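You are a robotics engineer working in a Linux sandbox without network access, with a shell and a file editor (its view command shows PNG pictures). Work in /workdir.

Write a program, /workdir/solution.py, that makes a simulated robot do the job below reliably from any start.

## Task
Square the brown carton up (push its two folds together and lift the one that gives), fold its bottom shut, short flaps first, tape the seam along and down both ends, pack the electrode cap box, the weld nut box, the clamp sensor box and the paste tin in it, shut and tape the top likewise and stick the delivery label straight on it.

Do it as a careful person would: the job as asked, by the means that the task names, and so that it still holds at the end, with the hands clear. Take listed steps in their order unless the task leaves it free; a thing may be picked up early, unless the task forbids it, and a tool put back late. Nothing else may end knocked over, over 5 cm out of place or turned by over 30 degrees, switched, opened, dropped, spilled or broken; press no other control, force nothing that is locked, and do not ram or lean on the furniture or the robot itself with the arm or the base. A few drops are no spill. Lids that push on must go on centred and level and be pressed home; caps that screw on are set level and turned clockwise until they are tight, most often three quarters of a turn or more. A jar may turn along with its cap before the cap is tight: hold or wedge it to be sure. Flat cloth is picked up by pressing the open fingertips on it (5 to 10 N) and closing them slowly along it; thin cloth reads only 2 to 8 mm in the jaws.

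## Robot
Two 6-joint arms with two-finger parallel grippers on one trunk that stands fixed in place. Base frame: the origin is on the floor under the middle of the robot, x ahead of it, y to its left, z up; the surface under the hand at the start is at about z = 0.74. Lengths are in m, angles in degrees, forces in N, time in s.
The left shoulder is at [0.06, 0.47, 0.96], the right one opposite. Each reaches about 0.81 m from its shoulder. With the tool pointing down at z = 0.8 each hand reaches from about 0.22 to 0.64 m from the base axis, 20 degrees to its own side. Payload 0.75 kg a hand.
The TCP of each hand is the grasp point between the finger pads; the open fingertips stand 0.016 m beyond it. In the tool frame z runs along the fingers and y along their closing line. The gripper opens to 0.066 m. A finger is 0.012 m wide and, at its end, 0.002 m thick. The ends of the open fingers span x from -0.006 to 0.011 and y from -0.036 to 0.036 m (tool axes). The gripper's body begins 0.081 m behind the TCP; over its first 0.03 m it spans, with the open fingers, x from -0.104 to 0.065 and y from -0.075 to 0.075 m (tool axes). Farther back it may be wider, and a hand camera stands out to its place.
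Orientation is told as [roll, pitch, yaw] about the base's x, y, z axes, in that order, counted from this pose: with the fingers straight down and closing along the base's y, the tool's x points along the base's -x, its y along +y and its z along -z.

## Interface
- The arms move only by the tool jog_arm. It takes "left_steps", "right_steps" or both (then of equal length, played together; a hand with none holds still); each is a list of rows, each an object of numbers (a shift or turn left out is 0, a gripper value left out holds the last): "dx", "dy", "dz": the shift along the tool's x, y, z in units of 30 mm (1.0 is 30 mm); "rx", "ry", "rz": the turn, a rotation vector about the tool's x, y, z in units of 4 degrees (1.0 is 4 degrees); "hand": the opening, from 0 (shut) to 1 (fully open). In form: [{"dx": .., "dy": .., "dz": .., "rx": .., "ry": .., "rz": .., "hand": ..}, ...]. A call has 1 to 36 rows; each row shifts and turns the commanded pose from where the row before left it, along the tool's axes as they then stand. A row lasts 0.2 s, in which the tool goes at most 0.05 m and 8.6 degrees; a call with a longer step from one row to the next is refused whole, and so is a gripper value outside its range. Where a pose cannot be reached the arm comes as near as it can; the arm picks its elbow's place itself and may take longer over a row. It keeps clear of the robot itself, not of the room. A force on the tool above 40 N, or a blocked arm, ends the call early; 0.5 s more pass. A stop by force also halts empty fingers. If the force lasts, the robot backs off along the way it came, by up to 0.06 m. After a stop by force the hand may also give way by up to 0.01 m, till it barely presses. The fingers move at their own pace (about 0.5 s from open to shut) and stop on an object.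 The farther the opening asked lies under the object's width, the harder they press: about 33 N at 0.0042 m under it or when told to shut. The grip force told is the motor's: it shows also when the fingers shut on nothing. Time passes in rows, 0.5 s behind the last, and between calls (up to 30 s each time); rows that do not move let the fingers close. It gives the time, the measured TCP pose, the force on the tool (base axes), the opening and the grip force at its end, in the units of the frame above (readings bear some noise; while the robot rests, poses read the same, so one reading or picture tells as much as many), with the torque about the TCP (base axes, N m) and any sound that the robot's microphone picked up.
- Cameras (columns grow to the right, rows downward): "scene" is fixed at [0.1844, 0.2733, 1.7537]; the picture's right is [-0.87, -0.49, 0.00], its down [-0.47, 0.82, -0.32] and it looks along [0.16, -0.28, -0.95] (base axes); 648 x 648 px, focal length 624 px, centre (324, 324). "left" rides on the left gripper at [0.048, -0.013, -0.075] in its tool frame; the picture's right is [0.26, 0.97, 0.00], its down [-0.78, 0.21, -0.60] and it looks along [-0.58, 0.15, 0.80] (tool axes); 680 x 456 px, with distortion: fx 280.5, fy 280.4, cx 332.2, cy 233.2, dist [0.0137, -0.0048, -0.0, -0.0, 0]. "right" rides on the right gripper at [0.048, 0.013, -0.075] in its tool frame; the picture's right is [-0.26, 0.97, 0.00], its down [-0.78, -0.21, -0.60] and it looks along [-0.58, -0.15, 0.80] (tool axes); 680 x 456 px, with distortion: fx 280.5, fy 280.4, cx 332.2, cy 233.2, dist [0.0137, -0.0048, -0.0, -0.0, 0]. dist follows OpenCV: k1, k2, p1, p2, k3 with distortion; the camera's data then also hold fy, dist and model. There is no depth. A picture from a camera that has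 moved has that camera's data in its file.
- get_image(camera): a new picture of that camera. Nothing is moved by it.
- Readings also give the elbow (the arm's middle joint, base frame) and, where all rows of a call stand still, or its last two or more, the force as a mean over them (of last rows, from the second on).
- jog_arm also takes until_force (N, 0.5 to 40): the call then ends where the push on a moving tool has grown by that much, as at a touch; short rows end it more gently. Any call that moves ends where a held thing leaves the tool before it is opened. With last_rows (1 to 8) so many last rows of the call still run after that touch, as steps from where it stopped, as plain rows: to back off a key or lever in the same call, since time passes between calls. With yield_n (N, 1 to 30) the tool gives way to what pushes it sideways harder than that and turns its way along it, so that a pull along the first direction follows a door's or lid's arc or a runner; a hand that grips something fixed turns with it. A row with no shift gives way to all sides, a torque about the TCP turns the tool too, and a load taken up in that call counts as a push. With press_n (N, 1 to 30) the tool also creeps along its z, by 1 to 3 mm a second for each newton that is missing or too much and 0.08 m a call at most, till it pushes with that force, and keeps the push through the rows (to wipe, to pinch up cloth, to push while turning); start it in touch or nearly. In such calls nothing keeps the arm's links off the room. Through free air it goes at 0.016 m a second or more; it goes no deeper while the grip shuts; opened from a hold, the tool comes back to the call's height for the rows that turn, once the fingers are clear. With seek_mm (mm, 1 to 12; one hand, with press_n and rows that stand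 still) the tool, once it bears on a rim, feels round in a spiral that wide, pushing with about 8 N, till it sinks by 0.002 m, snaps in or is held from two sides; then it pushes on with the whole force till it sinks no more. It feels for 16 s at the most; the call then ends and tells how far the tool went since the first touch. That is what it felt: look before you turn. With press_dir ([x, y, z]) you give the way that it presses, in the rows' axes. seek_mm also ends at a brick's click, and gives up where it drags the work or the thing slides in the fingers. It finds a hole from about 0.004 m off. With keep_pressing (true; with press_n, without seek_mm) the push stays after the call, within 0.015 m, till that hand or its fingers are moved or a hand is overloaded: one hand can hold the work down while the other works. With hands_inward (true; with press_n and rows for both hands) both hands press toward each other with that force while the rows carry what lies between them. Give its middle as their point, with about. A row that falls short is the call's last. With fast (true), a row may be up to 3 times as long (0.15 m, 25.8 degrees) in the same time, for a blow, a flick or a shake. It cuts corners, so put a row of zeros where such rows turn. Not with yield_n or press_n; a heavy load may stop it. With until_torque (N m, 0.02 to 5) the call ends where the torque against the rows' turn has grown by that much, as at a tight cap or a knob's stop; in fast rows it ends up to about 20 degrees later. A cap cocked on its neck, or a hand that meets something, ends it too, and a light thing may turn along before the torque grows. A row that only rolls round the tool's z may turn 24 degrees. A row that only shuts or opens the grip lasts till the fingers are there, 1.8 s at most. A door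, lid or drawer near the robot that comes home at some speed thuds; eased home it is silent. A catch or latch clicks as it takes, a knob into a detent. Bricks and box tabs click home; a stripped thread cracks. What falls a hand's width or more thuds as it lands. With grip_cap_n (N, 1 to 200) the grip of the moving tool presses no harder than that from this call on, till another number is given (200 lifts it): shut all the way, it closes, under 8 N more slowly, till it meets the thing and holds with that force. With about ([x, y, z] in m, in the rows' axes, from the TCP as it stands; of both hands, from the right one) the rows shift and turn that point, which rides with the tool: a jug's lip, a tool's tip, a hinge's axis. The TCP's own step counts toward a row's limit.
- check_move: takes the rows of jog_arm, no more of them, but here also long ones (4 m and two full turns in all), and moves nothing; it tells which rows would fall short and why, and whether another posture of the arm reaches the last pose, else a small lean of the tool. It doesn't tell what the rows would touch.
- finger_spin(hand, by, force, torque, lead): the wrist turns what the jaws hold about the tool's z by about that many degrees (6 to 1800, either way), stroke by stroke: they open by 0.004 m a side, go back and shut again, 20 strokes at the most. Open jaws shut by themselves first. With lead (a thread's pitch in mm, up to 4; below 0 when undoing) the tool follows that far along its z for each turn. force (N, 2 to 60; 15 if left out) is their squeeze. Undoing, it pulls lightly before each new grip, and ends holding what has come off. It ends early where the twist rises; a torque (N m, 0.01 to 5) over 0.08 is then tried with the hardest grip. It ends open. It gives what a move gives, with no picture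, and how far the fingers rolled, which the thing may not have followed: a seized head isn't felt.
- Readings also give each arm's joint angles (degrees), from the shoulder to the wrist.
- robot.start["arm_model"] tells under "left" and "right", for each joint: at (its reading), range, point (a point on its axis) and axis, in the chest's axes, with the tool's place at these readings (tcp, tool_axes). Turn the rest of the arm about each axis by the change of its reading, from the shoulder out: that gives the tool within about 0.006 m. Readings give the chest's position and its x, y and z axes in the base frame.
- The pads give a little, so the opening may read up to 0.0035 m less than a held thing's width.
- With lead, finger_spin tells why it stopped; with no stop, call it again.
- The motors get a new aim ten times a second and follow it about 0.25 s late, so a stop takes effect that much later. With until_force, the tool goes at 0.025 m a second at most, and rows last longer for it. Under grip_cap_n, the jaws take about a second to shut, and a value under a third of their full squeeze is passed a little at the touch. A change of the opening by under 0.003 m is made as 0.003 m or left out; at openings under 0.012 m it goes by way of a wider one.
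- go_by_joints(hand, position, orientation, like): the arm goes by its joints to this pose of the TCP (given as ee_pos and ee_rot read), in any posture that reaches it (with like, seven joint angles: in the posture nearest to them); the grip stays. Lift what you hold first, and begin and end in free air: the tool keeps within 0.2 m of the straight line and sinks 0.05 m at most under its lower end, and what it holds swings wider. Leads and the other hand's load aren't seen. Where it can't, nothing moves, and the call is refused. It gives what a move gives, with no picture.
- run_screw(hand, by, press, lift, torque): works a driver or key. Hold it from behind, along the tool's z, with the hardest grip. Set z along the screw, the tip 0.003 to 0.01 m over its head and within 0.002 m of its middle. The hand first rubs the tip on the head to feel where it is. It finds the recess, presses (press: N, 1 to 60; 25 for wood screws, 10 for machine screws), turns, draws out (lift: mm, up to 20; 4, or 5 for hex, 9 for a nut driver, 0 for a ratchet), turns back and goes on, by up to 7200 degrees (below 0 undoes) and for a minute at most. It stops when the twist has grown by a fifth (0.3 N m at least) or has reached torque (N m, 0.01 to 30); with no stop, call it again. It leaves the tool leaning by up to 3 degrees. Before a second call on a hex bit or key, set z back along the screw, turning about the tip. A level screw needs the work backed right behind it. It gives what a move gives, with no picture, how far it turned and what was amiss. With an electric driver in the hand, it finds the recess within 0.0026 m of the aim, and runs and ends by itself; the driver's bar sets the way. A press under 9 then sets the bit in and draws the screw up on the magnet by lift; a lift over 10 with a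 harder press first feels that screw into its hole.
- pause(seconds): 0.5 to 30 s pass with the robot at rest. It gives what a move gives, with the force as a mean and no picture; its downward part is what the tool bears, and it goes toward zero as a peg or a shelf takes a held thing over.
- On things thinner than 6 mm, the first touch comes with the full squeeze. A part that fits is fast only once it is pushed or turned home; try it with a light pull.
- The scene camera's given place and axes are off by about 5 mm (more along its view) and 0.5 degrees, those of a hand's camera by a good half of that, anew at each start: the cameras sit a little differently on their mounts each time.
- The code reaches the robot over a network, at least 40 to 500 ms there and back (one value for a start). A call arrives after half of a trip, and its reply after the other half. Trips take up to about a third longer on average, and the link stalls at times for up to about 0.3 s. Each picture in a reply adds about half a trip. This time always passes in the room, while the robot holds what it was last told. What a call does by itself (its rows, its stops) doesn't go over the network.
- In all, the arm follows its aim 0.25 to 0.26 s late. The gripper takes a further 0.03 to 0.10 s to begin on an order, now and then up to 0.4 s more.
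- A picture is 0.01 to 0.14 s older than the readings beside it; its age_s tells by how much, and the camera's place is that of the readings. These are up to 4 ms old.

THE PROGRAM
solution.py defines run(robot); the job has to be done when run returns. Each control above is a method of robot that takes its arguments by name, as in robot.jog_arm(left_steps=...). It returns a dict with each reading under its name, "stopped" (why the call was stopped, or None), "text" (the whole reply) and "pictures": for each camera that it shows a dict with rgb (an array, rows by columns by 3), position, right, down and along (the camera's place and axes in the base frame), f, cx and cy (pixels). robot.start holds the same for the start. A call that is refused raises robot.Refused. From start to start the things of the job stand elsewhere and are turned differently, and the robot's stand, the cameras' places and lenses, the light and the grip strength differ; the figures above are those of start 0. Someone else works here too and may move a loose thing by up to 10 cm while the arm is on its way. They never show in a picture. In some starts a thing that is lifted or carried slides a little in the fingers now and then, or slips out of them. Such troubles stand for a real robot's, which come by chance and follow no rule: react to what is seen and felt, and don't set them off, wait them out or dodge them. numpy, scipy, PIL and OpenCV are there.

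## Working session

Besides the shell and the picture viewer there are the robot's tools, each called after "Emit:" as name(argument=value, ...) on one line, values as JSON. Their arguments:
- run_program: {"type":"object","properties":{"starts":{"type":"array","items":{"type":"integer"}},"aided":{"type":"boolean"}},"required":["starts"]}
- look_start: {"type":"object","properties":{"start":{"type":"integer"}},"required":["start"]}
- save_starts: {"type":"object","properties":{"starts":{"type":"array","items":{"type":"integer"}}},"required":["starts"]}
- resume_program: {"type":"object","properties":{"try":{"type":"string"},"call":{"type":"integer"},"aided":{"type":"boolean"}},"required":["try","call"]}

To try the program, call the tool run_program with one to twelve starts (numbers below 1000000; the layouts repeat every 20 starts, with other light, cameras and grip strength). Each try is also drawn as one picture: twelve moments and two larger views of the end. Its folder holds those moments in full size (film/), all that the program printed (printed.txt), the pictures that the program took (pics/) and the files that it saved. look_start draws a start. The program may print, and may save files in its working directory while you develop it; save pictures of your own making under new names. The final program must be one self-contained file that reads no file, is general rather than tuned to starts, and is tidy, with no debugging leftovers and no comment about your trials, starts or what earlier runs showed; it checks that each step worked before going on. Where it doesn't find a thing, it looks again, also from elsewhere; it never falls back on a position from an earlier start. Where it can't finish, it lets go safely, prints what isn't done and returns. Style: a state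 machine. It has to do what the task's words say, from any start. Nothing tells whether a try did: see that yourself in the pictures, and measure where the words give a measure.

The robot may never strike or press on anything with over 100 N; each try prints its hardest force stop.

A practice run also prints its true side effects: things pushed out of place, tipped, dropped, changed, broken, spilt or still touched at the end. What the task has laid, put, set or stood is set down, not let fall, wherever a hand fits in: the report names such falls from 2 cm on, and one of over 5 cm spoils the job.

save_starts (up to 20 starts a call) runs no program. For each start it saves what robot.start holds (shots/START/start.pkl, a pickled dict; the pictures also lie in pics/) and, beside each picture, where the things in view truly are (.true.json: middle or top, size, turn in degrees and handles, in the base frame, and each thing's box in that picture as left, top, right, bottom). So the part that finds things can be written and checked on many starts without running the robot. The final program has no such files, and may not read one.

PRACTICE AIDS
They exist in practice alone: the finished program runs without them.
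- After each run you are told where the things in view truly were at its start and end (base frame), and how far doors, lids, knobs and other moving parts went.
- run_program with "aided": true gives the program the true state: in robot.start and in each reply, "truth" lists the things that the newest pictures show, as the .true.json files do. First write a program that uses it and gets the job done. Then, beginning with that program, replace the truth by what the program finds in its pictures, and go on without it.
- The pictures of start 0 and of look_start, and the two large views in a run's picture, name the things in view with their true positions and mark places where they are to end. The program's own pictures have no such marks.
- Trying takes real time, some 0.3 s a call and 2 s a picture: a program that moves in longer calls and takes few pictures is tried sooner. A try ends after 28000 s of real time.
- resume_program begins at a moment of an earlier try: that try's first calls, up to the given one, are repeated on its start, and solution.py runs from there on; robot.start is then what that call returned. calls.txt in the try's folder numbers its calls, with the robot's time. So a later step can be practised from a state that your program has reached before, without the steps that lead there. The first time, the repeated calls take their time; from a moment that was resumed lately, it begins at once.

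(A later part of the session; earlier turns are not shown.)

Emit:
run_program(starts=[110,103,121,122,123,125,126,128,130,131,133,135])

```text
start 110: the program ran to its end; ended at 1260 s after 498 calls; force stops 0; side effects: none; picture: runs/134_start110/film.png
truly, at the start (base frame, m): brown carton middle [0.399, -0.195, 0.742], turned -102.0 degrees; electrode cap box middle [0.278, 0.036, 0.754], turned 0.0 degrees; brown carton inside top [0.355, -0.185, 0.828], turned -102.0 degrees; weld nut box middle [0.303, 0.143, 0.759], turned 94.0 degrees; clamp sensor box middle [0.411, 0.039, 0.757], turned 21.0 degrees; paste tin middle [0.428, 0.153, 0.758], turned -156.0 degrees; delivery label middle [0.55, 0.053, 0.815], turned -74.0 degrees; brown carton left wall middle [0.406, -0.16, 0.749], turned to 2.0 degrees (shut 90.0, open 0.0); brown carton left bottom flap middle [0.318, -0.141, 0.749], turned to 0.0 degrees (shut 90.0, open 0.0); brown carton front bottom flap middle [0.307, -0.174, 0.742], turned to 0.0 degrees (shut 90.0, open 0.0); brown carton back wall middle [0.362, -0.36, 0.752], turned to 178.0 degrees (shut 90.0, open 0.0); brown carton back bottom flap middle [0.27, -0.34, 0.752], turned to 0.0 degrees (shut 90.0, open 0.0); brown carton left top flap middle [0.494, -0.18, 0.749], turned to 0.0 degrees (shut 90.0, open 0.0); brown carton front top flap middle [0.49, -0.215, 0.742], turned to 0.0 degrees (shut 90.0, open 0.0); brown carton back top flap middle [0.454, -0.381, 0.752], turned to 0.0 degrees (shut 90.0, open 0.0); label feeder middle [0.575, 0.06, 0.777], turned -74.0 degrees
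truly, at the end (base frame, m): brown carton middle [0.456, -0.178, 0.792], turned -77.0 degrees; delivery label middle [0.332, -0.21, 0.845], turned -167.0 degrees
truly, parts that move: brown carton left wall turns from 90 (shut) to 0 (open) degrees: 2 at the start, 2 to 133.7 on the way, 87.7 at the end; brown carton left bottom flap turns from 90 (shut) to 0 (open) degrees: 0 at the start, 0 to 95.1 on the way, 89.7 at the end; brown carton front bottom flap turns from 90 (shut) to 0 (open) degrees: 0 at the start, 0 to 90.3 on the way, 90 at the end; brown carton back wall turns from 90 (shut) to 0 (open) degrees: 178 at the start, 46.3 to 178 on the way, 92.3 at the end; brown carton back bottom flap turns from 90 (shut) to 0 (open) degrees: 0 at the start, 0 to 90.3 on the way, 90 at the end; brown carton left top flap turns from 90 (shut) to 0 (open) degrees: 0 at the start, 0 to 95 on the way, 89.9 at the end; brown carton front top flap turns from 90 (shut) to 0 (open) degrees: 0 at the start, -2.6 to 90.3 on the way, 90 at the end; brown carton back top flap turns from 90 (shut) to 0 (open) degrees: 0 at the start, -1.5 to 90.3 on the way, 90.1 at the end
pack: the left hand has missed the paste tin
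done

start 103: the program ran to its end; ended at 1360 s after 524 calls; force stops 0; side effects: none; picture: runs/134_start103/film.png
truly, at the start (base frame, m): electrode cap box middle [0.341, 0.07, 0.754], turned -29.0 degrees; brown carton inside top [0.454, -0.139, 0.828], turned -102.0 degrees; weld nut box middle [0.461, 0.052, 0.759], turned 93.0 degrees; clamp sensor box middle [0.491, 0.183, 0.757], turned -98.0 degrees; paste tin middle [0.407, 0.206, 0.758], turned 131.0 degrees; delivery label middle [0.65, 0.079, 0.815], turned -78.0 degrees; brown carton left bottom flap middle [0.418, -0.095, 0.749], turned to 0.0 degrees (shut 90.0, open 0.0); brown carton front bottom flap middle [0.406, -0.129, 0.742], turned to 0.0 degrees (shut 90.0, open 0.0); brown carton back bottom flap middle [0.37, -0.295, 0.752], turned to 0.0 degrees (shut 90.0, open 0.0); brown carton left wall middle [0.506, -0.115, 0.749], turned to 2.0 degrees (shut 90.0, open 0.0); brown carton back wall middle [0.462, -0.315, 0.752], turned to 178.0 degrees (shut 90.0, open 0.0); brown carton left top flap middle [0.593, -0.134, 0.749], turned to 0.0 degrees (shut 90.0, open 0.0); brown carton front top flap middle [0.59, -0.169, 0.742], turned to 0.0 degrees (shut 90.0, open 0.0); label feeder middle [0.676, 0.085, 0.777], turned -78.0 degrees; brown carton back top flap middle [0.554, -0.335, 0.752], turned to 0.0 degrees (shut 90.0, open 0.0)
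truly, at the end (base frame, m): brown carton middle [0.465, -0.159, 0.792], turned -76.0 degrees; delivery label middle [0.342, -0.194, 0.845], turned -166.0 degrees; red tape gun middle [0.455, -0.572, 0.769], turned 4.0 degrees
truly, parts that move: brown carton left bottom flap turns from 90 (shut) to 0 (open) degrees: 0 at the start, 0 to 95 on the way, 89.7 at the end; brown carton front bottom flap turns from 90 (shut) to 0 (open) degrees: 0 at the start, 0 to 90.3 on the way, 90 at the end; brown carton back bottom flap turns from 90 (shut) to 0 (open) degrees: 0 at the start, -0.1 to 90.3 on the way, 90 at the end; brown carton left wall turns from 90 (shut) to 0 (open) degrees: 2 at the start, 2 to 134.1 on the way, 87.7 at the end; brown carton back wall turns from 90 (shut) to 0 (open) degrees: 178 at the start, 45.9 to 178 on the way, 92.3 at the end; brown carton left top flap turns from 90 (shut) to 0 (open) degrees: 0 at the start, 0 to 95.2 on the way, 89.8 at the end; brown carton front top flap turns from 90 (shut) to 0 (open) degrees: 0 at the start, -1.4 to 90.3 on the way, 90 at the end; brown carton back top flap turns from 90 (shut) to 0 (open) degrees: 0 at the start, -0.3 to 90.3 on the way, 90.1 at the end
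square: the fold does not give
done

start 121: the program ran to its end; ended at 1398 s after 661 calls; force stops 0; side effects: none; picture: runs/134_start121/film.png
truly, at the start (base frame, m): brown carton middle [0.394, -0.162, 0.742], turned -103.0 degrees; electrode cap box middle [0.349, 0.219, 0.754], turned 108.0 degrees; brown carton inside top [0.351, -0.151, 0.828], turned -103.0 degrees; weld nut box middle [0.273, 0.075, 0.759], turned -127.0 degrees; clamp sensor box middle [0.444, 0.103, 0.757], turned 52.0 degrees; paste tin middle [0.52, 0.202, 0.758], turned 0.0 degrees; delivery label middle [0.577, 0.028, 0.815], turned -56.0 degrees; brown carton left wall middle [0.402, -0.127, 0.749], turned to 2.0 degrees (shut 90.0, open 0.0); brown carton left bottom flap middle [0.315, -0.107, 0.749], turned to 0.0 degrees (shut 90.0, open 0.0); brown carton front bottom flap middle [0.303, -0.14, 0.742], turned to 0.0 degrees (shut 90.0, open 0.0); brown carton left top flap middle [0.49, -0.148, 0.749], turned to 0.0 degrees (shut 90.0, open 0.0); brown carton front top flap middle [0.485, -0.183, 0.742], turned to 0.0 degrees (shut 90.0, open 0.0); brown carton back wall middle [0.354, -0.327, 0.752], turned to 178.0 degrees (shut 90.0, open 0.0); brown carton back bottom flap middle [0.263, -0.305, 0.752], turned to 0.0 degrees (shut 90.0, open 0.0); brown carton back top flap middle [0.446, -0.349, 0.752], turned to 0.0 degrees (shut 90.0, open 0.0); leaflet middle [0.653, -0.287, 0.873], turned -100.0 degrees
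truly, at the end (base frame, m): brown carton middle [0.3, -0.201, 0.876], turned -84.0 degrees; electrode cap box middle [0.349, 0.219, 0.754], turned 108.0 degrees; brown carton inside top [0.386, -0.193, 0.921], turned -84.0 degrees; weld nut box middle [0.273, 0.075, 0.759], turned -127.0 degrees; clamp sensor box middle [0.287, 0.32, 0.757], turned 0.0 degrees; paste tin middle [0.52, 0.202, 0.758], turned 0.0 degrees; delivery label middle [0.577, 0.028, 0.815], turned -56.0 degrees; red tape gun middle [0.451, -0.607, 0.769], turned -4.0 degrees
truly, parts that move: brown carton left wall turns from 90 (shut) to 0 (open) degrees: 2 at the start, 2 to 134.7 on the way, 89.9 at the end; brown carton left bottom flap turns from 90 (shut) to 0 (open) degrees: 0 at the start, 0 to 97 on the way, 87.5 at the end; brown carton front bottom flap turns from 90 (shut) to 0 (open) degrees: 0 at the start, 0 to 90.3 on the way, 52.1 at the end; brown carton left top flap turns from 90 (shut) to 0 (open) degrees: 0 at the start, 0 to 1.3 on the way, 0.4 at the end; brown carton front top flap turns from 90 (shut) to 0 (open) degrees: 0 at the start, -2.4 to 1.2 on the way, -0.1 at the end; brown carton back wall turns from 90 (shut) to 0 (open) degrees: 178 at the start, 45.3 to 178 on the way, 90.1 at the end; brown carton back bottom flap turns from 90 (shut) to 0 (open) degrees: 0 at the start, 0 to 90.3 on the way, 52.6 at the end; brown carton back top flap turns from 90 (shut) to 0 (open) degrees: 0 at the start, -1.2 to 1.9 on the way, 1.2 at the end
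tape: the flaps are no longer held shut
fold_short: the flaps have opened
tape: the flaps are no longer held shut
fold_short: the flaps have opened
tape: the flaps are no longer held shut
fold_short: the flaps have opened
tape: the flaps are no longer held shut
fold_short: the flaps have opened
tape: the flaps are no longer held shut
fold_short: the flaps have opened
tape: the flaps are no longer held shut
not done: shut and tape the bottom, pack the electrode cap box, pack the weld nut box, pack the clamp sensor box, pack the paste tin, shut and tape the top, stick the label on straight

start 122: the program ran to its end; ended at 1295 s after 570 calls; force stops 2, the hardest at 40 N; side effects: spares back is still touched; picture: runs/134_start122/film.png
truly, at the start (base frame, m): brown carton middle [0.331, -0.177, 0.742], turned -93.0 degrees; electrode cap box middle [0.298, 0.134, 0.754], turned -10.0 degrees; brown carton inside top [0.287, -0.175, 0.828], turned -93.0 degrees; weld nut box middle [0.321, -0.009, 0.759], turned 0.0 degrees; clamp sensor box middle [0.426, 0.026, 0.757], turned -85.0 degrees; paste tin middle [0.398, 0.235, 0.758], turned -150.0 degrees; delivery label middle [0.599, 0.028, 0.815], turned -77.0 degrees; brown carton left wall middle [0.333, -0.142, 0.749], turned to 2.0 degrees (shut 90.0, open 0.0); brown carton left bottom flap middle [0.244, -0.137, 0.749], turned to 0.0 degrees (shut 90.0, open 0.0); brown carton front bottom flap middle [0.238, -0.172, 0.742], turned to 0.0 degrees (shut 90.0, open 0.0); brown carton left top flap middle [0.423, -0.147, 0.749], turned to 0.0 degrees (shut 90.0, open 0.0); brown carton front top flap middle [0.425, -0.183, 0.742], turned to 0.0 degrees (shut 90.0, open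 0.0); brown carton back wall middle [0.322, -0.347, 0.752], turned to 178.0 degrees (shut 90.0, open 0.0); brown carton back bottom flap middle [0.228, -0.342, 0.752], turned to 0.0 degrees (shut 90.0, open 0.0); brown carton back top flap middle [0.416, -0.352, 0.752], turned to 0.0 degrees (shut 90.0, open 0.0); label feeder middle [0.624, 0.034, 0.777], turned -77.0 degrees
truly, at the end (base frame, m): brown carton middle [0.387, -0.039, 0.787], turned -62.0 degrees; electrode cap box middle [0.389, -0.112, 0.767], turned -62.0 degrees; weld nut box middle [0.334, -0.011, 0.773], turned -62.0 degrees; delivery label middle [0.599, 0.028, 0.815], turned -77.0 degrees
truly, parts that move: brown carton left wall turns from 90 (shut) to 0 (open) degrees: 2 at the start, 2 to 133.4 on the way, 88.4 at the end; brown carton left bottom flap turns from 90 (shut) to 0 (open) degrees: 0 at the start, 0 to 94.9 on the way, 89.7 at the end; brown carton front bottom flap turns from 90 (shut) to 0 (open) degrees: 0 at the start, 0 to 90.3 on the way, 89.5 at the end; brown carton left top flap turns from 90 (shut) to 0 (open) degrees: 0 at the start, 0 to 95.3 on the way, 88 at the end; brown carton front top flap turns from 90 (shut) to 0 (open) degrees: 0 at the start, -2 to 75.4 on the way, 36 at the end; brown carton back wall turns from 90 (shut) to 0 (open) degrees: 178 at the start, 46.6 to 178 on the way, 91.6 at the end; brown carton back bottom flap turns from 90 (shut) to 0 (open) degrees: 0 at the start, 0 to 90.3 on the way, 88.9 at the end; brown carton back top flap turns from 90 (shut) to 0 (open) degrees: 0 at the start, -1.5 to 75.9 on the way, 40.1 at the end
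pack: stopped in row 7 (left hand): the held thing left the tool; the commanded pose is now the measured one
fold_long: stopped in row 17 (left hand): the force on the tool passed its limit at 40 N (the readings are from after the stop); the commanded pose is now the measured one
fold_short: stopped in row 36 (right hand): the force on the tool passed its limit at 40 N (the readings are from after the stop); the commanded pose is now the measured one
fold_long: the right hand has missed the back flap
fold_short: the carton is not to be seen
fold_short: the carton is not to be seen
fold_short: the carton is not to be seen
fold_short: the carton is not to be seen
fold_short: the carton is not to be seen
not done: shut and tape the top, stick the label on straight

start 123: the program ran to its end; ended at 376 s after 159 calls; force stops 1, the hardest at 43 N; side effects: none; picture: runs/134_start123/film.png
truly, at the start (base frame, m): electrode cap box middle [0.341, 0.07, 0.754], turned -29.0 degrees; brown carton inside top [0.454, -0.139, 0.828], turned -102.0 degrees; weld nut box middle [0.461, 0.052, 0.759], turned 93.0 degrees; clamp sensor box middle [0.491, 0.183, 0.757], turned -98.0 degrees; paste tin middle [0.407, 0.206, 0.758], turned 131.0 degrees; delivery label middle [0.65, 0.079, 0.815], turned -78.0 degrees; brown carton left bottom flap middle [0.418, -0.095, 0.749], turned to 0.0 degrees (shut 90.0, open 0.0); brown carton front bottom flap middle [0.406, -0.129, 0.742], turned to 0.0 degrees (shut 90.0, open 0.0); brown carton back bottom flap middle [0.37, -0.295, 0.752], turned to 0.0 degrees (shut 90.0, open 0.0); brown carton left wall middle [0.506, -0.115, 0.749], turned to 2.0 degrees (shut 90.0, open 0.0); brown carton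 back wall middle [0.462, -0.315, 0.752], turned to 178.0 degrees (shut 90.0, open 0.0); brown carton left top flap middle [0.593, -0.134, 0.749], turned to 0.0 degrees (shut 90.0, open 0.0); brown carton front top flap middle [0.59, -0.169, 0.742], turned to 0.0 degrees (shut 90.0, open 0.0); brown carton back top flap middle [0.554, -0.335, 0.752], turned to 0.0 degrees (shut 90.0, open 0.0); label feeder middle [0.676, 0.085, 0.777], turned -78.0 degrees
truly, at the end (base frame, m): electrode cap box middle [0.315, 0.159, 0.754], turned -120.0 degrees; brown carton inside top [0.471, -0.121, 0.828], turned -104.0 degrees; weld nut box middle [0.314, 0.279, 0.759], turned 0.0 degrees; clamp sensor box middle [0.355, 0.358, 0.757], turned -33.0 degrees; paste tin middle [0.407, 0.206, 0.758], turned 131.0 degrees; delivery label middle [0.65, 0.079, 0.815], turned -78.0 degrees; red tape gun middle [0.453, -0.571, 0.769], turned 5.0 degrees
truly, parts that move: brown carton left bottom flap turns from 90 (shut) to 0 (open) degrees: 0 at the start, 0 to 0 on the way, 0 at the end; brown carton front bottom flap turns from 90 (shut) to 0 (open) degrees: 0 at the start, 0 to 0 on the way, 0 at the end; brown carton back bottom flap turns from 90 (shut) to 0 (open) degrees: 0 at the start, 0 to 0 on the way, 0 at the end; brown carton left wall turns from 90 (shut) to 0 (open) degrees: 2 at the start, 2 to 46.3 on the way, 14.2 at the end; brown carton back wall turns from 90 (shut) to 0 (open) degrees: 178 at the start, 133.7 to 178 on the way, 165.8 at the end; brown carton left top flap turns from 90 (shut) to 0 (open) degrees: 0 at the start, 0 to 0 on the way, 0 at the end; brown carton front top flap turns from 90 (shut) to 0 (open) degrees: 0 at the start, 0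 to 0 on the way, 0 at the end; brown carton back top flap turns from 90 (shut) to 0 (open) degrees: 0 at the start, 0 to 0 on the way, 0 at the end
square: the fold does not give
square: the fold does not give
square: stopped in row 1 (right hand): the force on the tool passed its limit at 43 N (the readings are from after the stop); the commanded pose is now the measured one
square: the left hand cannot get at its work
square: the left hand cannot get at its work
square: the left hand cannot get at its work
not done: square the carton up, shut and tape the bottom, pack the electrode cap box, pack the weld nut box, pack the clamp sensor box, pack the paste tin, shut and tape the top, stick the label on straight

start 125: the program ran to its end; ended at 1473 s after 530 calls; force stops 0; side effects: none; picture: runs/134_start125/film.png
truly, at the start (base frame, m): brown carton middle [0.385, -0.215, 0.742], turned -90.0 degrees; electrode cap box middle [0.3, -0.025, 0.754], turned -2.0 degrees; brown carton inside top [0.34, -0.215, 0.828], turned -90.0 degrees; weld nut box middle [0.356, 0.17, 0.759], turned 100.0 degrees; clamp sensor box middle [0.428, 0.061, 0.757], turned -50.0 degrees; paste tin middle [0.451, 0.16, 0.758], turned 171.0 degrees; delivery label middle [0.55, 0.025, 0.815], turned -90.0 degrees; brown carton left wall middle [0.385, -0.18, 0.749], turned to 2.0 degrees (shut 90.0, open 0.0); brown carton left bottom flap middle [0.295, -0.18, 0.749], turned to 0.0 degrees (shut 90.0, open 0.0); brown carton front bottom flap middle [0.291, -0.215, 0.742], turned to 0.0 degrees (shut 90.0, open 0.0); brown carton left top flap middle [0.475, -0.18, 0.749], turned to 0.0 degrees (shut 90.0, open 0.0); brown carton back wall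 middle [0.385, -0.385, 0.752], turned to 178.0 degrees (shut 90.0, open 0.0); brown carton front top flap middle [0.479, -0.215, 0.742], turned to 0.0 degrees (shut 90.0, open 0.0); brown carton back bottom flap middle [0.291, -0.385, 0.752], turned to 0.0 degrees (shut 90.0, open 0.0); brown carton back top flap middle [0.479, -0.385, 0.752], turned to 0.0 degrees (shut 90.0, open 0.0); label feeder middle [0.576, 0.025, 0.777], turned -90.0 degrees
truly, at the end (base frame, m): brown carton middle [0.474, -0.172, 0.792], turned -73.0 degrees; delivery label middle [0.353, -0.212, 0.845], turned -163.0 degrees; red tape gun middle [0.425, -0.617, 0.769], turned 10.0 degrees
truly, parts that move: brown carton left wall turns from 90 (shut) to 0 (open) degrees: 2 at the start, 2 to 134.7 on the way, 89.2 at the end; brown carton left bottom flap turns from 90 (shut) to 0 (open) degrees: 0 at the start, 0 to 95.1 on the way, 89.7 at the end; brown carton front bottom flap turns from 90 (shut) to 0 (open) degrees: 0 at the start, 0 to 90.3 on the way, 90 at the end; brown carton left top flap turns from 90 (shut) to 0 (open) degrees: 0 at the start, 0 to 94.8 on the way, 89.7 at the end; brown carton back wall turns from 90 (shut) to 0 (open) degrees: 178 at the start, 45.3 to 178 on the way, 90.8 at the end; brown carton front top flap turns from 90 (shut) to 0 (open) degrees: 0 at the start, -2 to 90.3 on the way, 90 at the end; brown carton back bottom flap turns from 90 (shut) to 0 (open) degrees: 0 at the start, -1.4 to 90.3 on the way, 90 at the end; brown carton back top flap turns from 90 (shut) to 0 (open) degrees: 0 at the start, -0.4 to 90.3 on the way, 90 at the end
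pack: the right hand has missed the weld nut box
done

start 126: the program ran to its end; ended at 1211 s after 494 calls; force stops 7, the hardest at 41 N; side effects: none; picture: runs/134_start126/film.png
truly, at the start (base frame, m): brown carton middle [0.359, -0.142, 0.742], turned -101.0 degrees; electrode cap box middle [0.257, 0.066, 0.754], turned -17.0 degrees; brown carton inside top [0.316, -0.134, 0.828], turned -101.0 degrees; weld nut box middle [0.326, 0.215, 0.759], turned 121.0 degrees; clamp sensor box middle [0.407, 0.067, 0.757], turned 77.0 degrees; paste tin middle [0.394, 0.308, 0.758], turned 78.0 degrees; delivery label middle [0.512, 0.096, 0.815], turned -108.0 degrees; brown carton left wall middle [0.366, -0.108, 0.749], turned to 2.0 degrees (shut 90.0, open 0.0); brown carton left bottom flap middle [0.278, -0.09, 0.749], turned to 0.0 degrees (shut 90.0, open 0.0); label feeder middle [0.537, 0.088, 0.777], turned -108.0 degrees; brown carton front bottom flap middle [0.267, -0.124, 0.742], turned to 0.0 degrees (shut 90.0, open 0.0); brown carton left top flap middle [0.454, -0.125, 0.749], turned to 0.0 degrees (shut 90.0, open 0.0); brown carton front top flap middle [0.451, -0.16, 0.742], turned to 0.0 degrees (shut 90.0, open 0.0); brown carton back wall middle [0.327, -0.309, 0.752], turned to 178.0 degrees (shut 90.0, open 0.0); brown carton back bottom flap middle [0.235, -0.291, 0.752], turned to 0.0 degrees (shut 90.0, open 0.0); brown carton back top flap middle [0.419, -0.327, 0.752], turned to 0.0 degrees (shut 90.0, open 0.0)
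truly, at the end (base frame, m): brown carton middle [0.454, -0.176, 0.792], turned -76.0 degrees; electrode cap box middle [0.421, -0.241, 0.761], turned 102.0 degrees; brown carton inside top [0.37, -0.196, 0.748], turned -76.0 degrees; weld nut box middle [0.398, -0.14, 0.766], turned 104.0 degrees; clamp sensor box middle [0.445, 0.121, 0.757], turned 83.0 degrees; paste tin middle [0.339, -0.262, 0.766], turned 62.0 degrees; delivery label middle [0.512, 0.096, 0.815], turned -108.0 degrees; red tape gun middle [0.38, -0.51, 0.769], turned 10.0 degrees; brown carton right top flap middle [0.399, -0.317, 0.882], turned to -0.0 degrees (shut 90.0, open 0.0)
truly, parts that move: brown carton left wall turns from 90 (shut) to 0 (open) degrees: 2 at the start, 2 to 132.4 on the way, 88.2 at the end; brown carton left bottom flap turns from 90 (shut) to 0 (open) degrees: 0 at the start, 0 to 95.5 on the way, 89.7 at the end; brown carton front bottom flap turns from 90 (shut) to 0 (open) degrees: 0 at the start, 0 to 90.3 on the way, 90 at the end; brown carton left top flap turns from 90 (shut) to 0 (open) degrees: 0 at the start, 0 to 0 on the way, 0 at the end; brown carton front top flap turns from 90 (shut) to 0 (open) degrees: 0 at the start, -2.6 to 2.2 on the way, -0.7 at the end; brown carton back wall turns from 90 (shut) to 0 (open) degrees: 178 at the start, 47.6 to 178 on the way, 91.8 at the end; brown carton back bottom flap turns from 90 (shut) to 0 (open) degrees: 0 at the start, -0.6 to 90.3 on the way, 90 at the end; brown carton back top flap turns from 90 (shut) to 0 (open) degrees: 0 at the start, -1.5 to 2.4 on the way, -1.5 at the end
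clear: the left hand has missed the clamp sensor box
clear: stopped in row 12 (left hand): the force on the tool passed its limit at 40 N (the readings are from after the stop); the commanded pose is now the measured one
pack: stopped in row 12 (left hand): the force on the tool passed its limit at 40 N (the readings are from after the stop); the commanded pose is now the measured one
pack: stopped in row 13 (left hand): the force on the tool passed its limit at 40 N (the readings are from after the stop); the commanded pose is now the measured one
pack: stopped in row 13 (left hand): the force on the tool passed its limit at 40 N (the readings are from after the stop); the commanded pose is now the measured one
pack: stopped in row 13 (left hand): the force on the tool passed its limit at 40 N (the readings are from after the stop); the commanded pose is now the measured one
pack: stopped in row 12 (left hand): the force on the tool passed its limit at 40 N (the readings are from after the stop); the commanded pose is now the measured one
pack: stopped in row 13 (left hand): the force on the tool passed its limit at 41 N (the readings are from after the stop); the commanded pose is now the measured one
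not done: pack the clamp sensor box, shut and tape the top, stick the label on straight

start 128: the program ran to its end; ended at 1333 s after 525 calls; force stops 0; side effects: none; picture: runs/134_start128/film.png
truly, at the start (base frame, m): brown carton middle [0.458, -0.188, 0.742], turned -84.0 degrees; electrode cap box middle [0.464, 0.015, 0.754], turned 10.0 degrees; brown carton inside top [0.413, -0.192, 0.828], turned -84.0 degrees; weld nut box middle [0.34, 0.215, 0.759], turned -165.0 degrees; clamp sensor box middle [0.403, 0.118, 0.757], turned -150.0 degrees; paste tin middle [0.544, 0.246, 0.758], turned -75.0 degrees; delivery label middle [0.615, 0.034, 0.815], turned -69.0 degrees; brown carton left bottom flap middle [0.365, -0.162, 0.749], turned to 0.0 degrees (shut 90.0, open 0.0); brown carton front bottom flap middle [0.364, -0.197, 0.742], turned to 0.0 degrees (shut 90.0, open 0.0); brown carton left wall middle [0.454, -0.153, 0.749], turned to 2.0 degrees (shut 90.0, open 0.0); brown carton back bottom flap middle [0.381, -0.366, 0.752], turned to 0.0 degrees (shut 90.0, open 0.0); brown carton back wall middle [0.474, -0.357, 0.752], turned to 178.0 degrees (shut 90.0, open 0.0); brown carton right bottom flap middle [0.388, -0.401, 0.745], turned to -0.0 degrees (shut 90.0, open 0.0); brown carton left top flap middle [0.544, -0.144, 0.749], turned to 0.0 degrees (shut 90.0, open 0.0); brown carton right wall middle [0.478, -0.392, 0.745], turned to 2.0 degrees (shut 90.0, open 0.0); brown carton front top flap middle [0.551, -0.178, 0.742], turned to 0.0 degrees (shut 90.0, open 0.0)
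truly, at the end (base frame, m): brown carton middle [0.47, -0.146, 0.792], turned -76.0 degrees; delivery label middle [0.341, -0.159, 0.845], turned -166.0 degrees
truly, parts that move: brown carton left bottom flap turns from 90 (shut) to 0 (open) degrees: 0 at the start, 0 to 95.7 on the way, 89.7 at the end; brown carton front bottom flap turns from 90 (shut) to 0 (open) degrees: 0 at the start, 0 to 90.3 on the way, 90 at the end; brown carton left wall turns from 90 (shut) to 0 (open) degrees: 2 at the start, 2 to 133.3 on the way, 88.1 at the end; brown carton back bottom flap turns from 90 (shut) to 0 (open) degrees: 0 at the start, -0.7 to 90.3 on the way, 90 at the end; brown carton back wall turns from 90 (shut) to 0 (open) degrees: 178 at the start, 46.7 to 178 on the way, 91.9 at the end; brown carton right bottom flap turns from 90 (shut) to 0 (open) degrees: -0 at the start, -0 to 95.2 on the way, 89.7 at the end; brown carton left top flap turns from 90 (shut) to 0 (open) degrees: 0 at the start, 0 to 95.2 on the way, 89.8 at the end; brown carton right wall turns from 90 (shut) to 0 (open) degrees: 2 at the start, 2 to 133.3 on the way, 88.1 at the end
done

start 130: the program ran to its end; ended at 1293 s after 521 calls; force stops 0; side effects: none; picture: runs/134_start130/film.png
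truly, at the start (base frame, m): brown carton middle [0.398, -0.195, 0.742], turned -102.0 degrees; electrode cap box middle [0.278, 0.036, 0.754], turned -1.0 degrees; brown carton inside top [0.355, -0.185, 0.828], turned -102.0 degrees; weld nut box middle [0.303, 0.143, 0.759], turned 94.0 degrees; clamp sensor box middle [0.411, 0.039, 0.757], turned 21.0 degrees; paste tin middle [0.428, 0.153, 0.758], turned -156.0 degrees; delivery label middle [0.55, 0.053, 0.815], turned -74.0 degrees; label feeder middle [0.575, 0.06, 0.777], turned -74.0 degrees; brown carton left bottom flap middle [0.318, -0.141, 0.749], turned to 0.0 degrees (shut 90.0, open 0.0); brown carton front bottom flap middle [0.307, -0.174, 0.742], turned to 0.0 degrees (shut 90.0, open 0.0); brown carton left wall middle [0.406, -0.16, 0.749], turned to 2.0 degrees (shut 90.0, open 0.0); brown carton back bottom flap middle [0.27, -0.34, 0.752], turned to 0.0 degrees (shut 90.0, open 0.0); brown carton left top flap middle [0.494, -0.18, 0.749], turned to 0.0 degrees (shut 90.0, open 0.0); brown carton back wall middle [0.362, -0.361, 0.752], turned to 178.0 degrees (shut 90.0, open 0.0); brown carton front top flap middle [0.49, -0.215, 0.742], turned to 0.0 degrees (shut 90.0, open 0.0); brown carton back top flap middle [0.454, -0.381, 0.752], turned to 0.0 degrees (shut 90.0, open 0.0)
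truly, at the end (base frame, m): brown carton middle [0.453, -0.163, 0.792], turned -78.0 degrees; delivery label middle [0.329, -0.192, 0.845], turned -168.0 degrees
truly, parts that move: brown carton left bottom flap turns from 90 (shut) to 0 (open) degrees: 0 at the start, 0 to 94.7 on the way, 89.7 at the end; brown carton front bottom flap turns from 90 (shut) to 0 (open) degrees: 0 at the start, 0 to 90.3 on the way, 90 at the end; brown carton left wall turns from 90 (shut) to 0 (open) degrees: 2 at the start, 2 to 134.9 on the way, 88.7 at the end; brown carton back bottom flap turns from 90 (shut) to 0 (open) degrees: 0 at the start, 0 to 90.3 on the way, 90 at the end; brown carton left top flap turns from 90 (shut) to 0 (open) degrees: 0 at the start, 0 to 95.1 on the way, 89.9 at the end; brown carton back wall turns from 90 (shut) to 0 (open) degrees: 178 at the start, 45.1 to 178 on the way, 91.3 at the end; brown carton front top flap turns from 90 (shut) to 0 (open) degrees: 0 at the start, -1.5 to 90.3 on the way, 90 at the end; brown carton back top flap turns from 90 (shut) to 0 (open) degrees: 0 at the start, -0.6 to 90.3 on the way, 90.2 at the end
clear: stopped in row 7 (left hand): the held thing left the tool; the commanded pose is now the measured one
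square: the fold does not give
done

start 131: the program ran to its end; ended at 1370 s after 569 calls; force stops 0; side effects: none; picture: runs/134_start131/film.png
truly, at the start (base frame, m): brown carton middle [0.351, -0.153, 0.742], turned -99.0 degrees; electrode cap box middle [0.249, 0.062, 0.754], turned -1.0 degrees; brown carton inside top [0.307, -0.146, 0.828], turned -99.0 degrees; weld nut box middle [0.237, 0.143, 0.759], turned 21.0 degrees; clamp sensor box middle [0.391, 0.113, 0.757], turned 60.0 degrees; paste tin middle [0.281, 0.288, 0.758], turned -52.0 degrees; delivery label middle [0.539, 0.081, 0.815], turned -82.0 degrees; brown carton left wall middle [0.357, -0.119, 0.749], turned to 2.0 degrees (shut 90.0, open 0.0); brown carton left top flap middle [0.446, -0.134, 0.749], turned to 0.0 degrees (shut 90.0, open 0.0); brown carton front top flap middle [0.444, -0.169, 0.742], turned to 0.0 degrees (shut 90.0, open 0.0); brown carton left bottom flap middle [0.268, -0.104, 0.749], turned to 0.0 degrees (shut 90.0, open 0.0); brown carton front bottom flap middle [0.259, -0.138, 0.742], turned to 0.0 degrees (shut 90.0, open 0.0); brown carton back wall middle [0.323, -0.321, 0.752], turned to 178.0 degrees (shut 90.0, open 0.0); brown carton back top flap middle [0.416, -0.336, 0.752], turned to 0.0 degrees (shut 90.0, open 0.0); leaflet middle [0.606, -0.225, 0.873], turned -89.0 degrees; brown carton back bottom flap middle [0.231, -0.306, 0.752], turned to 0.0 degrees (shut 90.0, open 0.0)
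truly, at the end (base frame, m): brown carton middle [0.451, -0.178, 0.792], turned -77.0 degrees; delivery label middle [0.324, -0.21, 0.845], turned -167.0 degrees; red tape gun middle [0.43, -0.552, 0.769], turned 3.0 degrees
truly, parts that move: brown carton left wall turns from 90 (shut) to 0 (open) degrees: 2 at the start, 2 to 133 on the way, 88.5 at the end; brown carton left top flap turns from 90 (shut) to 0 (open) degrees: 0 at the start, 0 to 95.5 on the way, 89.7 at the end; brown carton front top flap turns from 90 (shut) to 0 (open) degrees: 0 at the start, -2.2 to 90.3 on the way, 90 at the end; brown carton left bottom flap turns from 90 (shut) to 0 (open) degrees: 0 at the start, 0 to 96.2 on the way, 89.7 at the end; brown carton front bottom flap turns from 90 (shut) to 0 (open) degrees: 0 at the start, 0 to 90.3 on the way, 90 at the end; brown carton back wall turns from 90 (shut) to 0 (open) degrees: 178 at the start, 47 to 178 on the way, 91.5 at the end; brown carton back top flap turns from 90 (shut) to 0 (open) degrees: 0 at the start, -1.5 to 90.3 on the way, 90 at the end; brown carton back bottom flap turns from 90 (shut) to 0 (open) degrees: 0 at the start, 0 to 90.3 on the way, 90 at the end
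square: the fold does not give
pack: stopped in row 8 (left hand): the held thing left the tool; the commanded pose is now the measured one
pack: stopped in row 8 (left hand): the held thing left the tool; the commanded pose is now the measured one
done

start 133: the program ran to its end; ended at 1485 s after 651 calls; force stops 0; side effects: none; picture: runs/134_start133/film.png
truly, at the start (base frame, m): brown carton middle [0.313, -0.124, 0.742], turned -74.0 degrees; electrode cap box middle [0.307, 0.05, 0.754], turned 8.0 degrees; brown carton inside top [0.27, -0.136, 0.828], turned -74.0 degrees; weld nut box middle [0.282, 0.168, 0.759], turned 39.0 degrees; clamp sensor box middle [0.43, 0.094, 0.757], turned -162.0 degrees; paste tin middle [0.392, 0.299, 0.758], turned 145.0 degrees; delivery label middle [0.56, 0.185, 0.815], turned -104.0 degrees; brown carton left wall middle [0.303, -0.09, 0.749], turned to 2.0 degrees (shut 90.0, open 0.0); brown carton left top flap middle [0.39, -0.065, 0.749], turned to 0.0 degrees (shut 90.0, open 0.0); brown carton left bottom flap middle [0.217, -0.115, 0.749], turned to 0.0 degrees (shut 90.0, open 0.0); brown carton front top flap middle [0.403, -0.098, 0.742], turned to 0.0 degrees (shut 90.0, open 0.0); brown carton front bottom flap middle [0.223, -0.15, 0.742], turned to 0.0 degrees (shut 90.0, open 0.0); brown carton back wall middle [0.36, -0.287, 0.752], turned to 178.0 degrees (shut 90.0, open 0.0); brown carton back top flap middle [0.45, -0.261, 0.752], turned to 0.0 degrees (shut 90.0, open 0.0); brown carton back bottom flap middle [0.269, -0.313, 0.752], turned to 0.0 degrees (shut 90.0, open 0.0); label feeder middle [0.585, 0.179, 0.777], turned -104.0 degrees
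truly, at the end (base frame, m): brown carton middle [0.46, -0.159, 0.792], turned -72.0 degrees; delivery label middle [0.339, -0.196, 0.845], turned -162.0 degrees; red tape gun middle [0.393, -0.536, 0.769], turned 17.0 degrees
truly, parts that move: brown carton left wall turns from 90 (shut) to 0 (open) degrees: 2 at the start, 2 to 135 on the way, 89.3 at the end; brown carton left top flap turns from 90 (shut) to 0 (open) degrees: 0 at the start, 0 to 94.3 on the way, 89.9 at the end; brown carton left bottom flap turns from 90 (shut) to 0 (open) degrees: 0 at the start, 0 to 95.8 on the way, 89.7 at the end; brown carton front top flap turns from 90 (shut) to 0 (open) degrees: 0 at the start, -2.3 to 90.3 on the way, 90 at the end; brown carton front bottom flap turns from 90 (shut) to 0 (open) degrees: 0 at the start, 0 to 90.3 on the way, 90 at the end; brown carton back wall turns from 90 (shut) to 0 (open) degrees: 178 at the start, 45 to 178 on the way, 90.7 at the end; brown carton back top flap turns from 90 (shut) to 0 (open) degrees: 0 at the start, -1.5 to 90.3 on the way, 90.2 at the end; brown carton back bottom flap turns from 90 (shut) to 0 (open) degrees: 0 at the start, -1 to 90.3 on the way, 90 at the end
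square: the carton has sprung back
hold_shut: there is no tape on the left end
done

start 135: the program ran to its end; ended at 1224 s after 518 calls; force stops 0; side effects: none; picture: runs/134_start135/film.png
truly, at the start (base frame, m): brown carton middle [0.371, -0.162, 0.742], turned -96.0 degrees; electrode cap box middle [0.422, 0.102, 0.754], turned -42.0 degrees; brown carton inside top [0.326, -0.157, 0.828], turned -96.0 degrees; weld nut box middle [0.329, 0.211, 0.759], turned -128.0 degrees; clamp sensor box middle [0.452, 0.009, 0.757], turned -174.0 degrees; paste tin middle [0.446, 0.243, 0.758], turned 74.0 degrees; delivery label middle [0.574, 0.06, 0.815], turned -109.0 degrees; brown carton left wall middle [0.374, -0.127, 0.749], turned to 2.0 degrees (shut 90.0, open 0.0); brown carton left bottom flap middle [0.285, -0.118, 0.749], turned to 0.0 degrees (shut 90.0, open 0.0); brown carton front bottom flap middle [0.277, -0.153, 0.742], turned to 0.0 degrees (shut 90.0, open 0.0); brown carton left top flap middle [0.464, -0.135, 0.749], turned to 0.0 degrees (shut 90.0, open 0.0); brown carton front top flap middle [0.464, -0.171, 0.742], turned to 0.0 degrees (shut 90.0, open 0.0); brown carton back wall middle [0.354, -0.331, 0.752], turned to 178.0 degrees (shut 90.0, open 0.0); brown carton back bottom flap middle [0.261, -0.322, 0.752], turned to 0.0 degrees (shut 90.0, open 0.0); brown carton back top flap middle [0.448, -0.34, 0.752], turned to 0.0 degrees (shut 90.0, open 0.0); label feeder middle [0.599, 0.052, 0.777], turned -109.0 degrees
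truly, at the end (base frame, m): brown carton middle [0.473, -0.154, 0.792], turned -75.0 degrees; delivery label middle [0.351, -0.191, 0.845], turned -165.0 degrees; red tape gun middle [0.423, -0.612, 0.769], turned 3.0 degrees
truly, parts that move: brown carton left wall turns from 90 (shut) to 0 (open) degrees: 2 at the start, 2 to 133.9 on the way, 87.8 at the end; brown carton left bottom flap turns from 90 (shut) to 0 (open) degrees: 0 at the start, 0 to 94.9 on the way, 89.7 at the end; brown carton front bottom flap turns from 90 (shut) to 0 (open) degrees: 0 at the start, 0 to 90.3 on the way, 90 at the end; brown carton left top flap turns from 90 (shut) to 0 (open) degrees: 0 at the start, 0 to 95.4 on the way, 89.8 at the end; brown carton front top flap turns from 90 (shut) to 0 (open) degrees: 0 at the start, -3.5 to 90.3 on the way, 90 at the end; brown carton back wall turns from 90 (shut) to 0 (open) degrees: 178 at the start, 46.1 to 178 on the way, 92.2 at the end; brown carton back bottom flap turns from 90 (shut) to 0 (open) degrees: 0 at the start, 0 to 90.3 on the way, 90 at the end; brown carton back top flap turns from 90 (shut) to 0 (open) degrees: 0 at the start, -0.9 to 90.3 on the way, 90.1 at the end
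square: the fold does not give
done
```

```bash
cd /workdir; for s in 121 122 123 126; do echo "== $s"; cat runs/134_start$s/printed.txt | head -40; ls runs/134_start$s/pics | wc -l; done; nproc
```

```text
== 121
tape: the flaps are no longer held shut
fold_short: the flaps have opened
tape: the flaps are no longer held shut
fold_short: the flaps have opened
tape: the flaps are no longer held shut
fold_short: the flaps have opened
tape: the flaps are no longer held shut
fold_short: the flaps have opened
tape: the flaps are no longer held shut
fold_short: the flaps have opened
tape: the flaps are no longer held shut
not done: shut and tape the bottom, pack the electrode cap box, pack the weld nut box, pack the clamp sensor box, pack the paste tin, shut and tape the top, stick the label on straight
536
== 122
pack: stopped in row 7 (left hand): the held thing left the tool; the commanded pose is now the measured one
fold_long: stopped in row 17 (left hand): the force on the tool passed its limit at 40 N (the readings are from after the stop); the commanded pose is now the measured one
fold_short: stopped in row 36 (right hand): the force on the tool passed its limit at 40 N (the readings are from after the stop); the commanded pose is now the measured one
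fold_long: the right hand has missed the back flap
fold_short: the carton is not to be seen
fold_short: the carton is not to be seen
fold_short: the carton is not to be seen
fold_short: the carton is not to be seen
fold_short: the carton is not to be seen
not done: shut and tape the top, stick the label on straight
392
== 123
square: the fold does not give
square: the fold does not give
square: stopped in row 1 (right hand): the force on the tool passed its limit at 43 N (the readings are from after the stop); the commanded pose is now the measured one
square: the left hand cannot get at its work
square: the left hand cannot get at its work
square: the left hand cannot get at its work
not done: square the carton up, shut and tape the bottom, pack the electrode cap box, pack the weld nut box, pack the clamp sensor box, pack the paste tin, shut and tape the top, stick the label on straight
78
== 126
clear: the left hand has missed the clamp sensor box
clear: stopped in row 12 (left hand): the force on the tool passed its limit at 40 N (the readings are from after the stop); the commanded pose is now the measured one
pack: stopped in row 12 (left hand): the force on the tool passed its limit at 40 N (the readings are from after the stop); the commanded pose is now the measured one
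pack: stopped in row 13 (left hand): the force on the tool passed its limit at 40 N (the readings are from after the stop); the commanded pose is now the measured one
pack: stopped in row 13 (left hand): the force on the tool passed its limit at 40 N (the readings are from after the stop); the commanded pose is now the measured one
pack: stopped in row 13 (left hand): the force on the tool passed its limit at 40 N (the readings are from after the stop); the commanded pose is now the measured one
pack: stopped in row 12 (left hand): the force on the tool passed its limit at 40 N (the readings are from after the stop); the commanded pose is now the measured one
pack: stopped in row 13 (left hand): the force on the tool passed its limit at 41 N (the readings are from after the stop); the commanded pose is now the measured one
not done: pack the clamp sensor box, shut and tape the top, stick the label on straight
310
2
```

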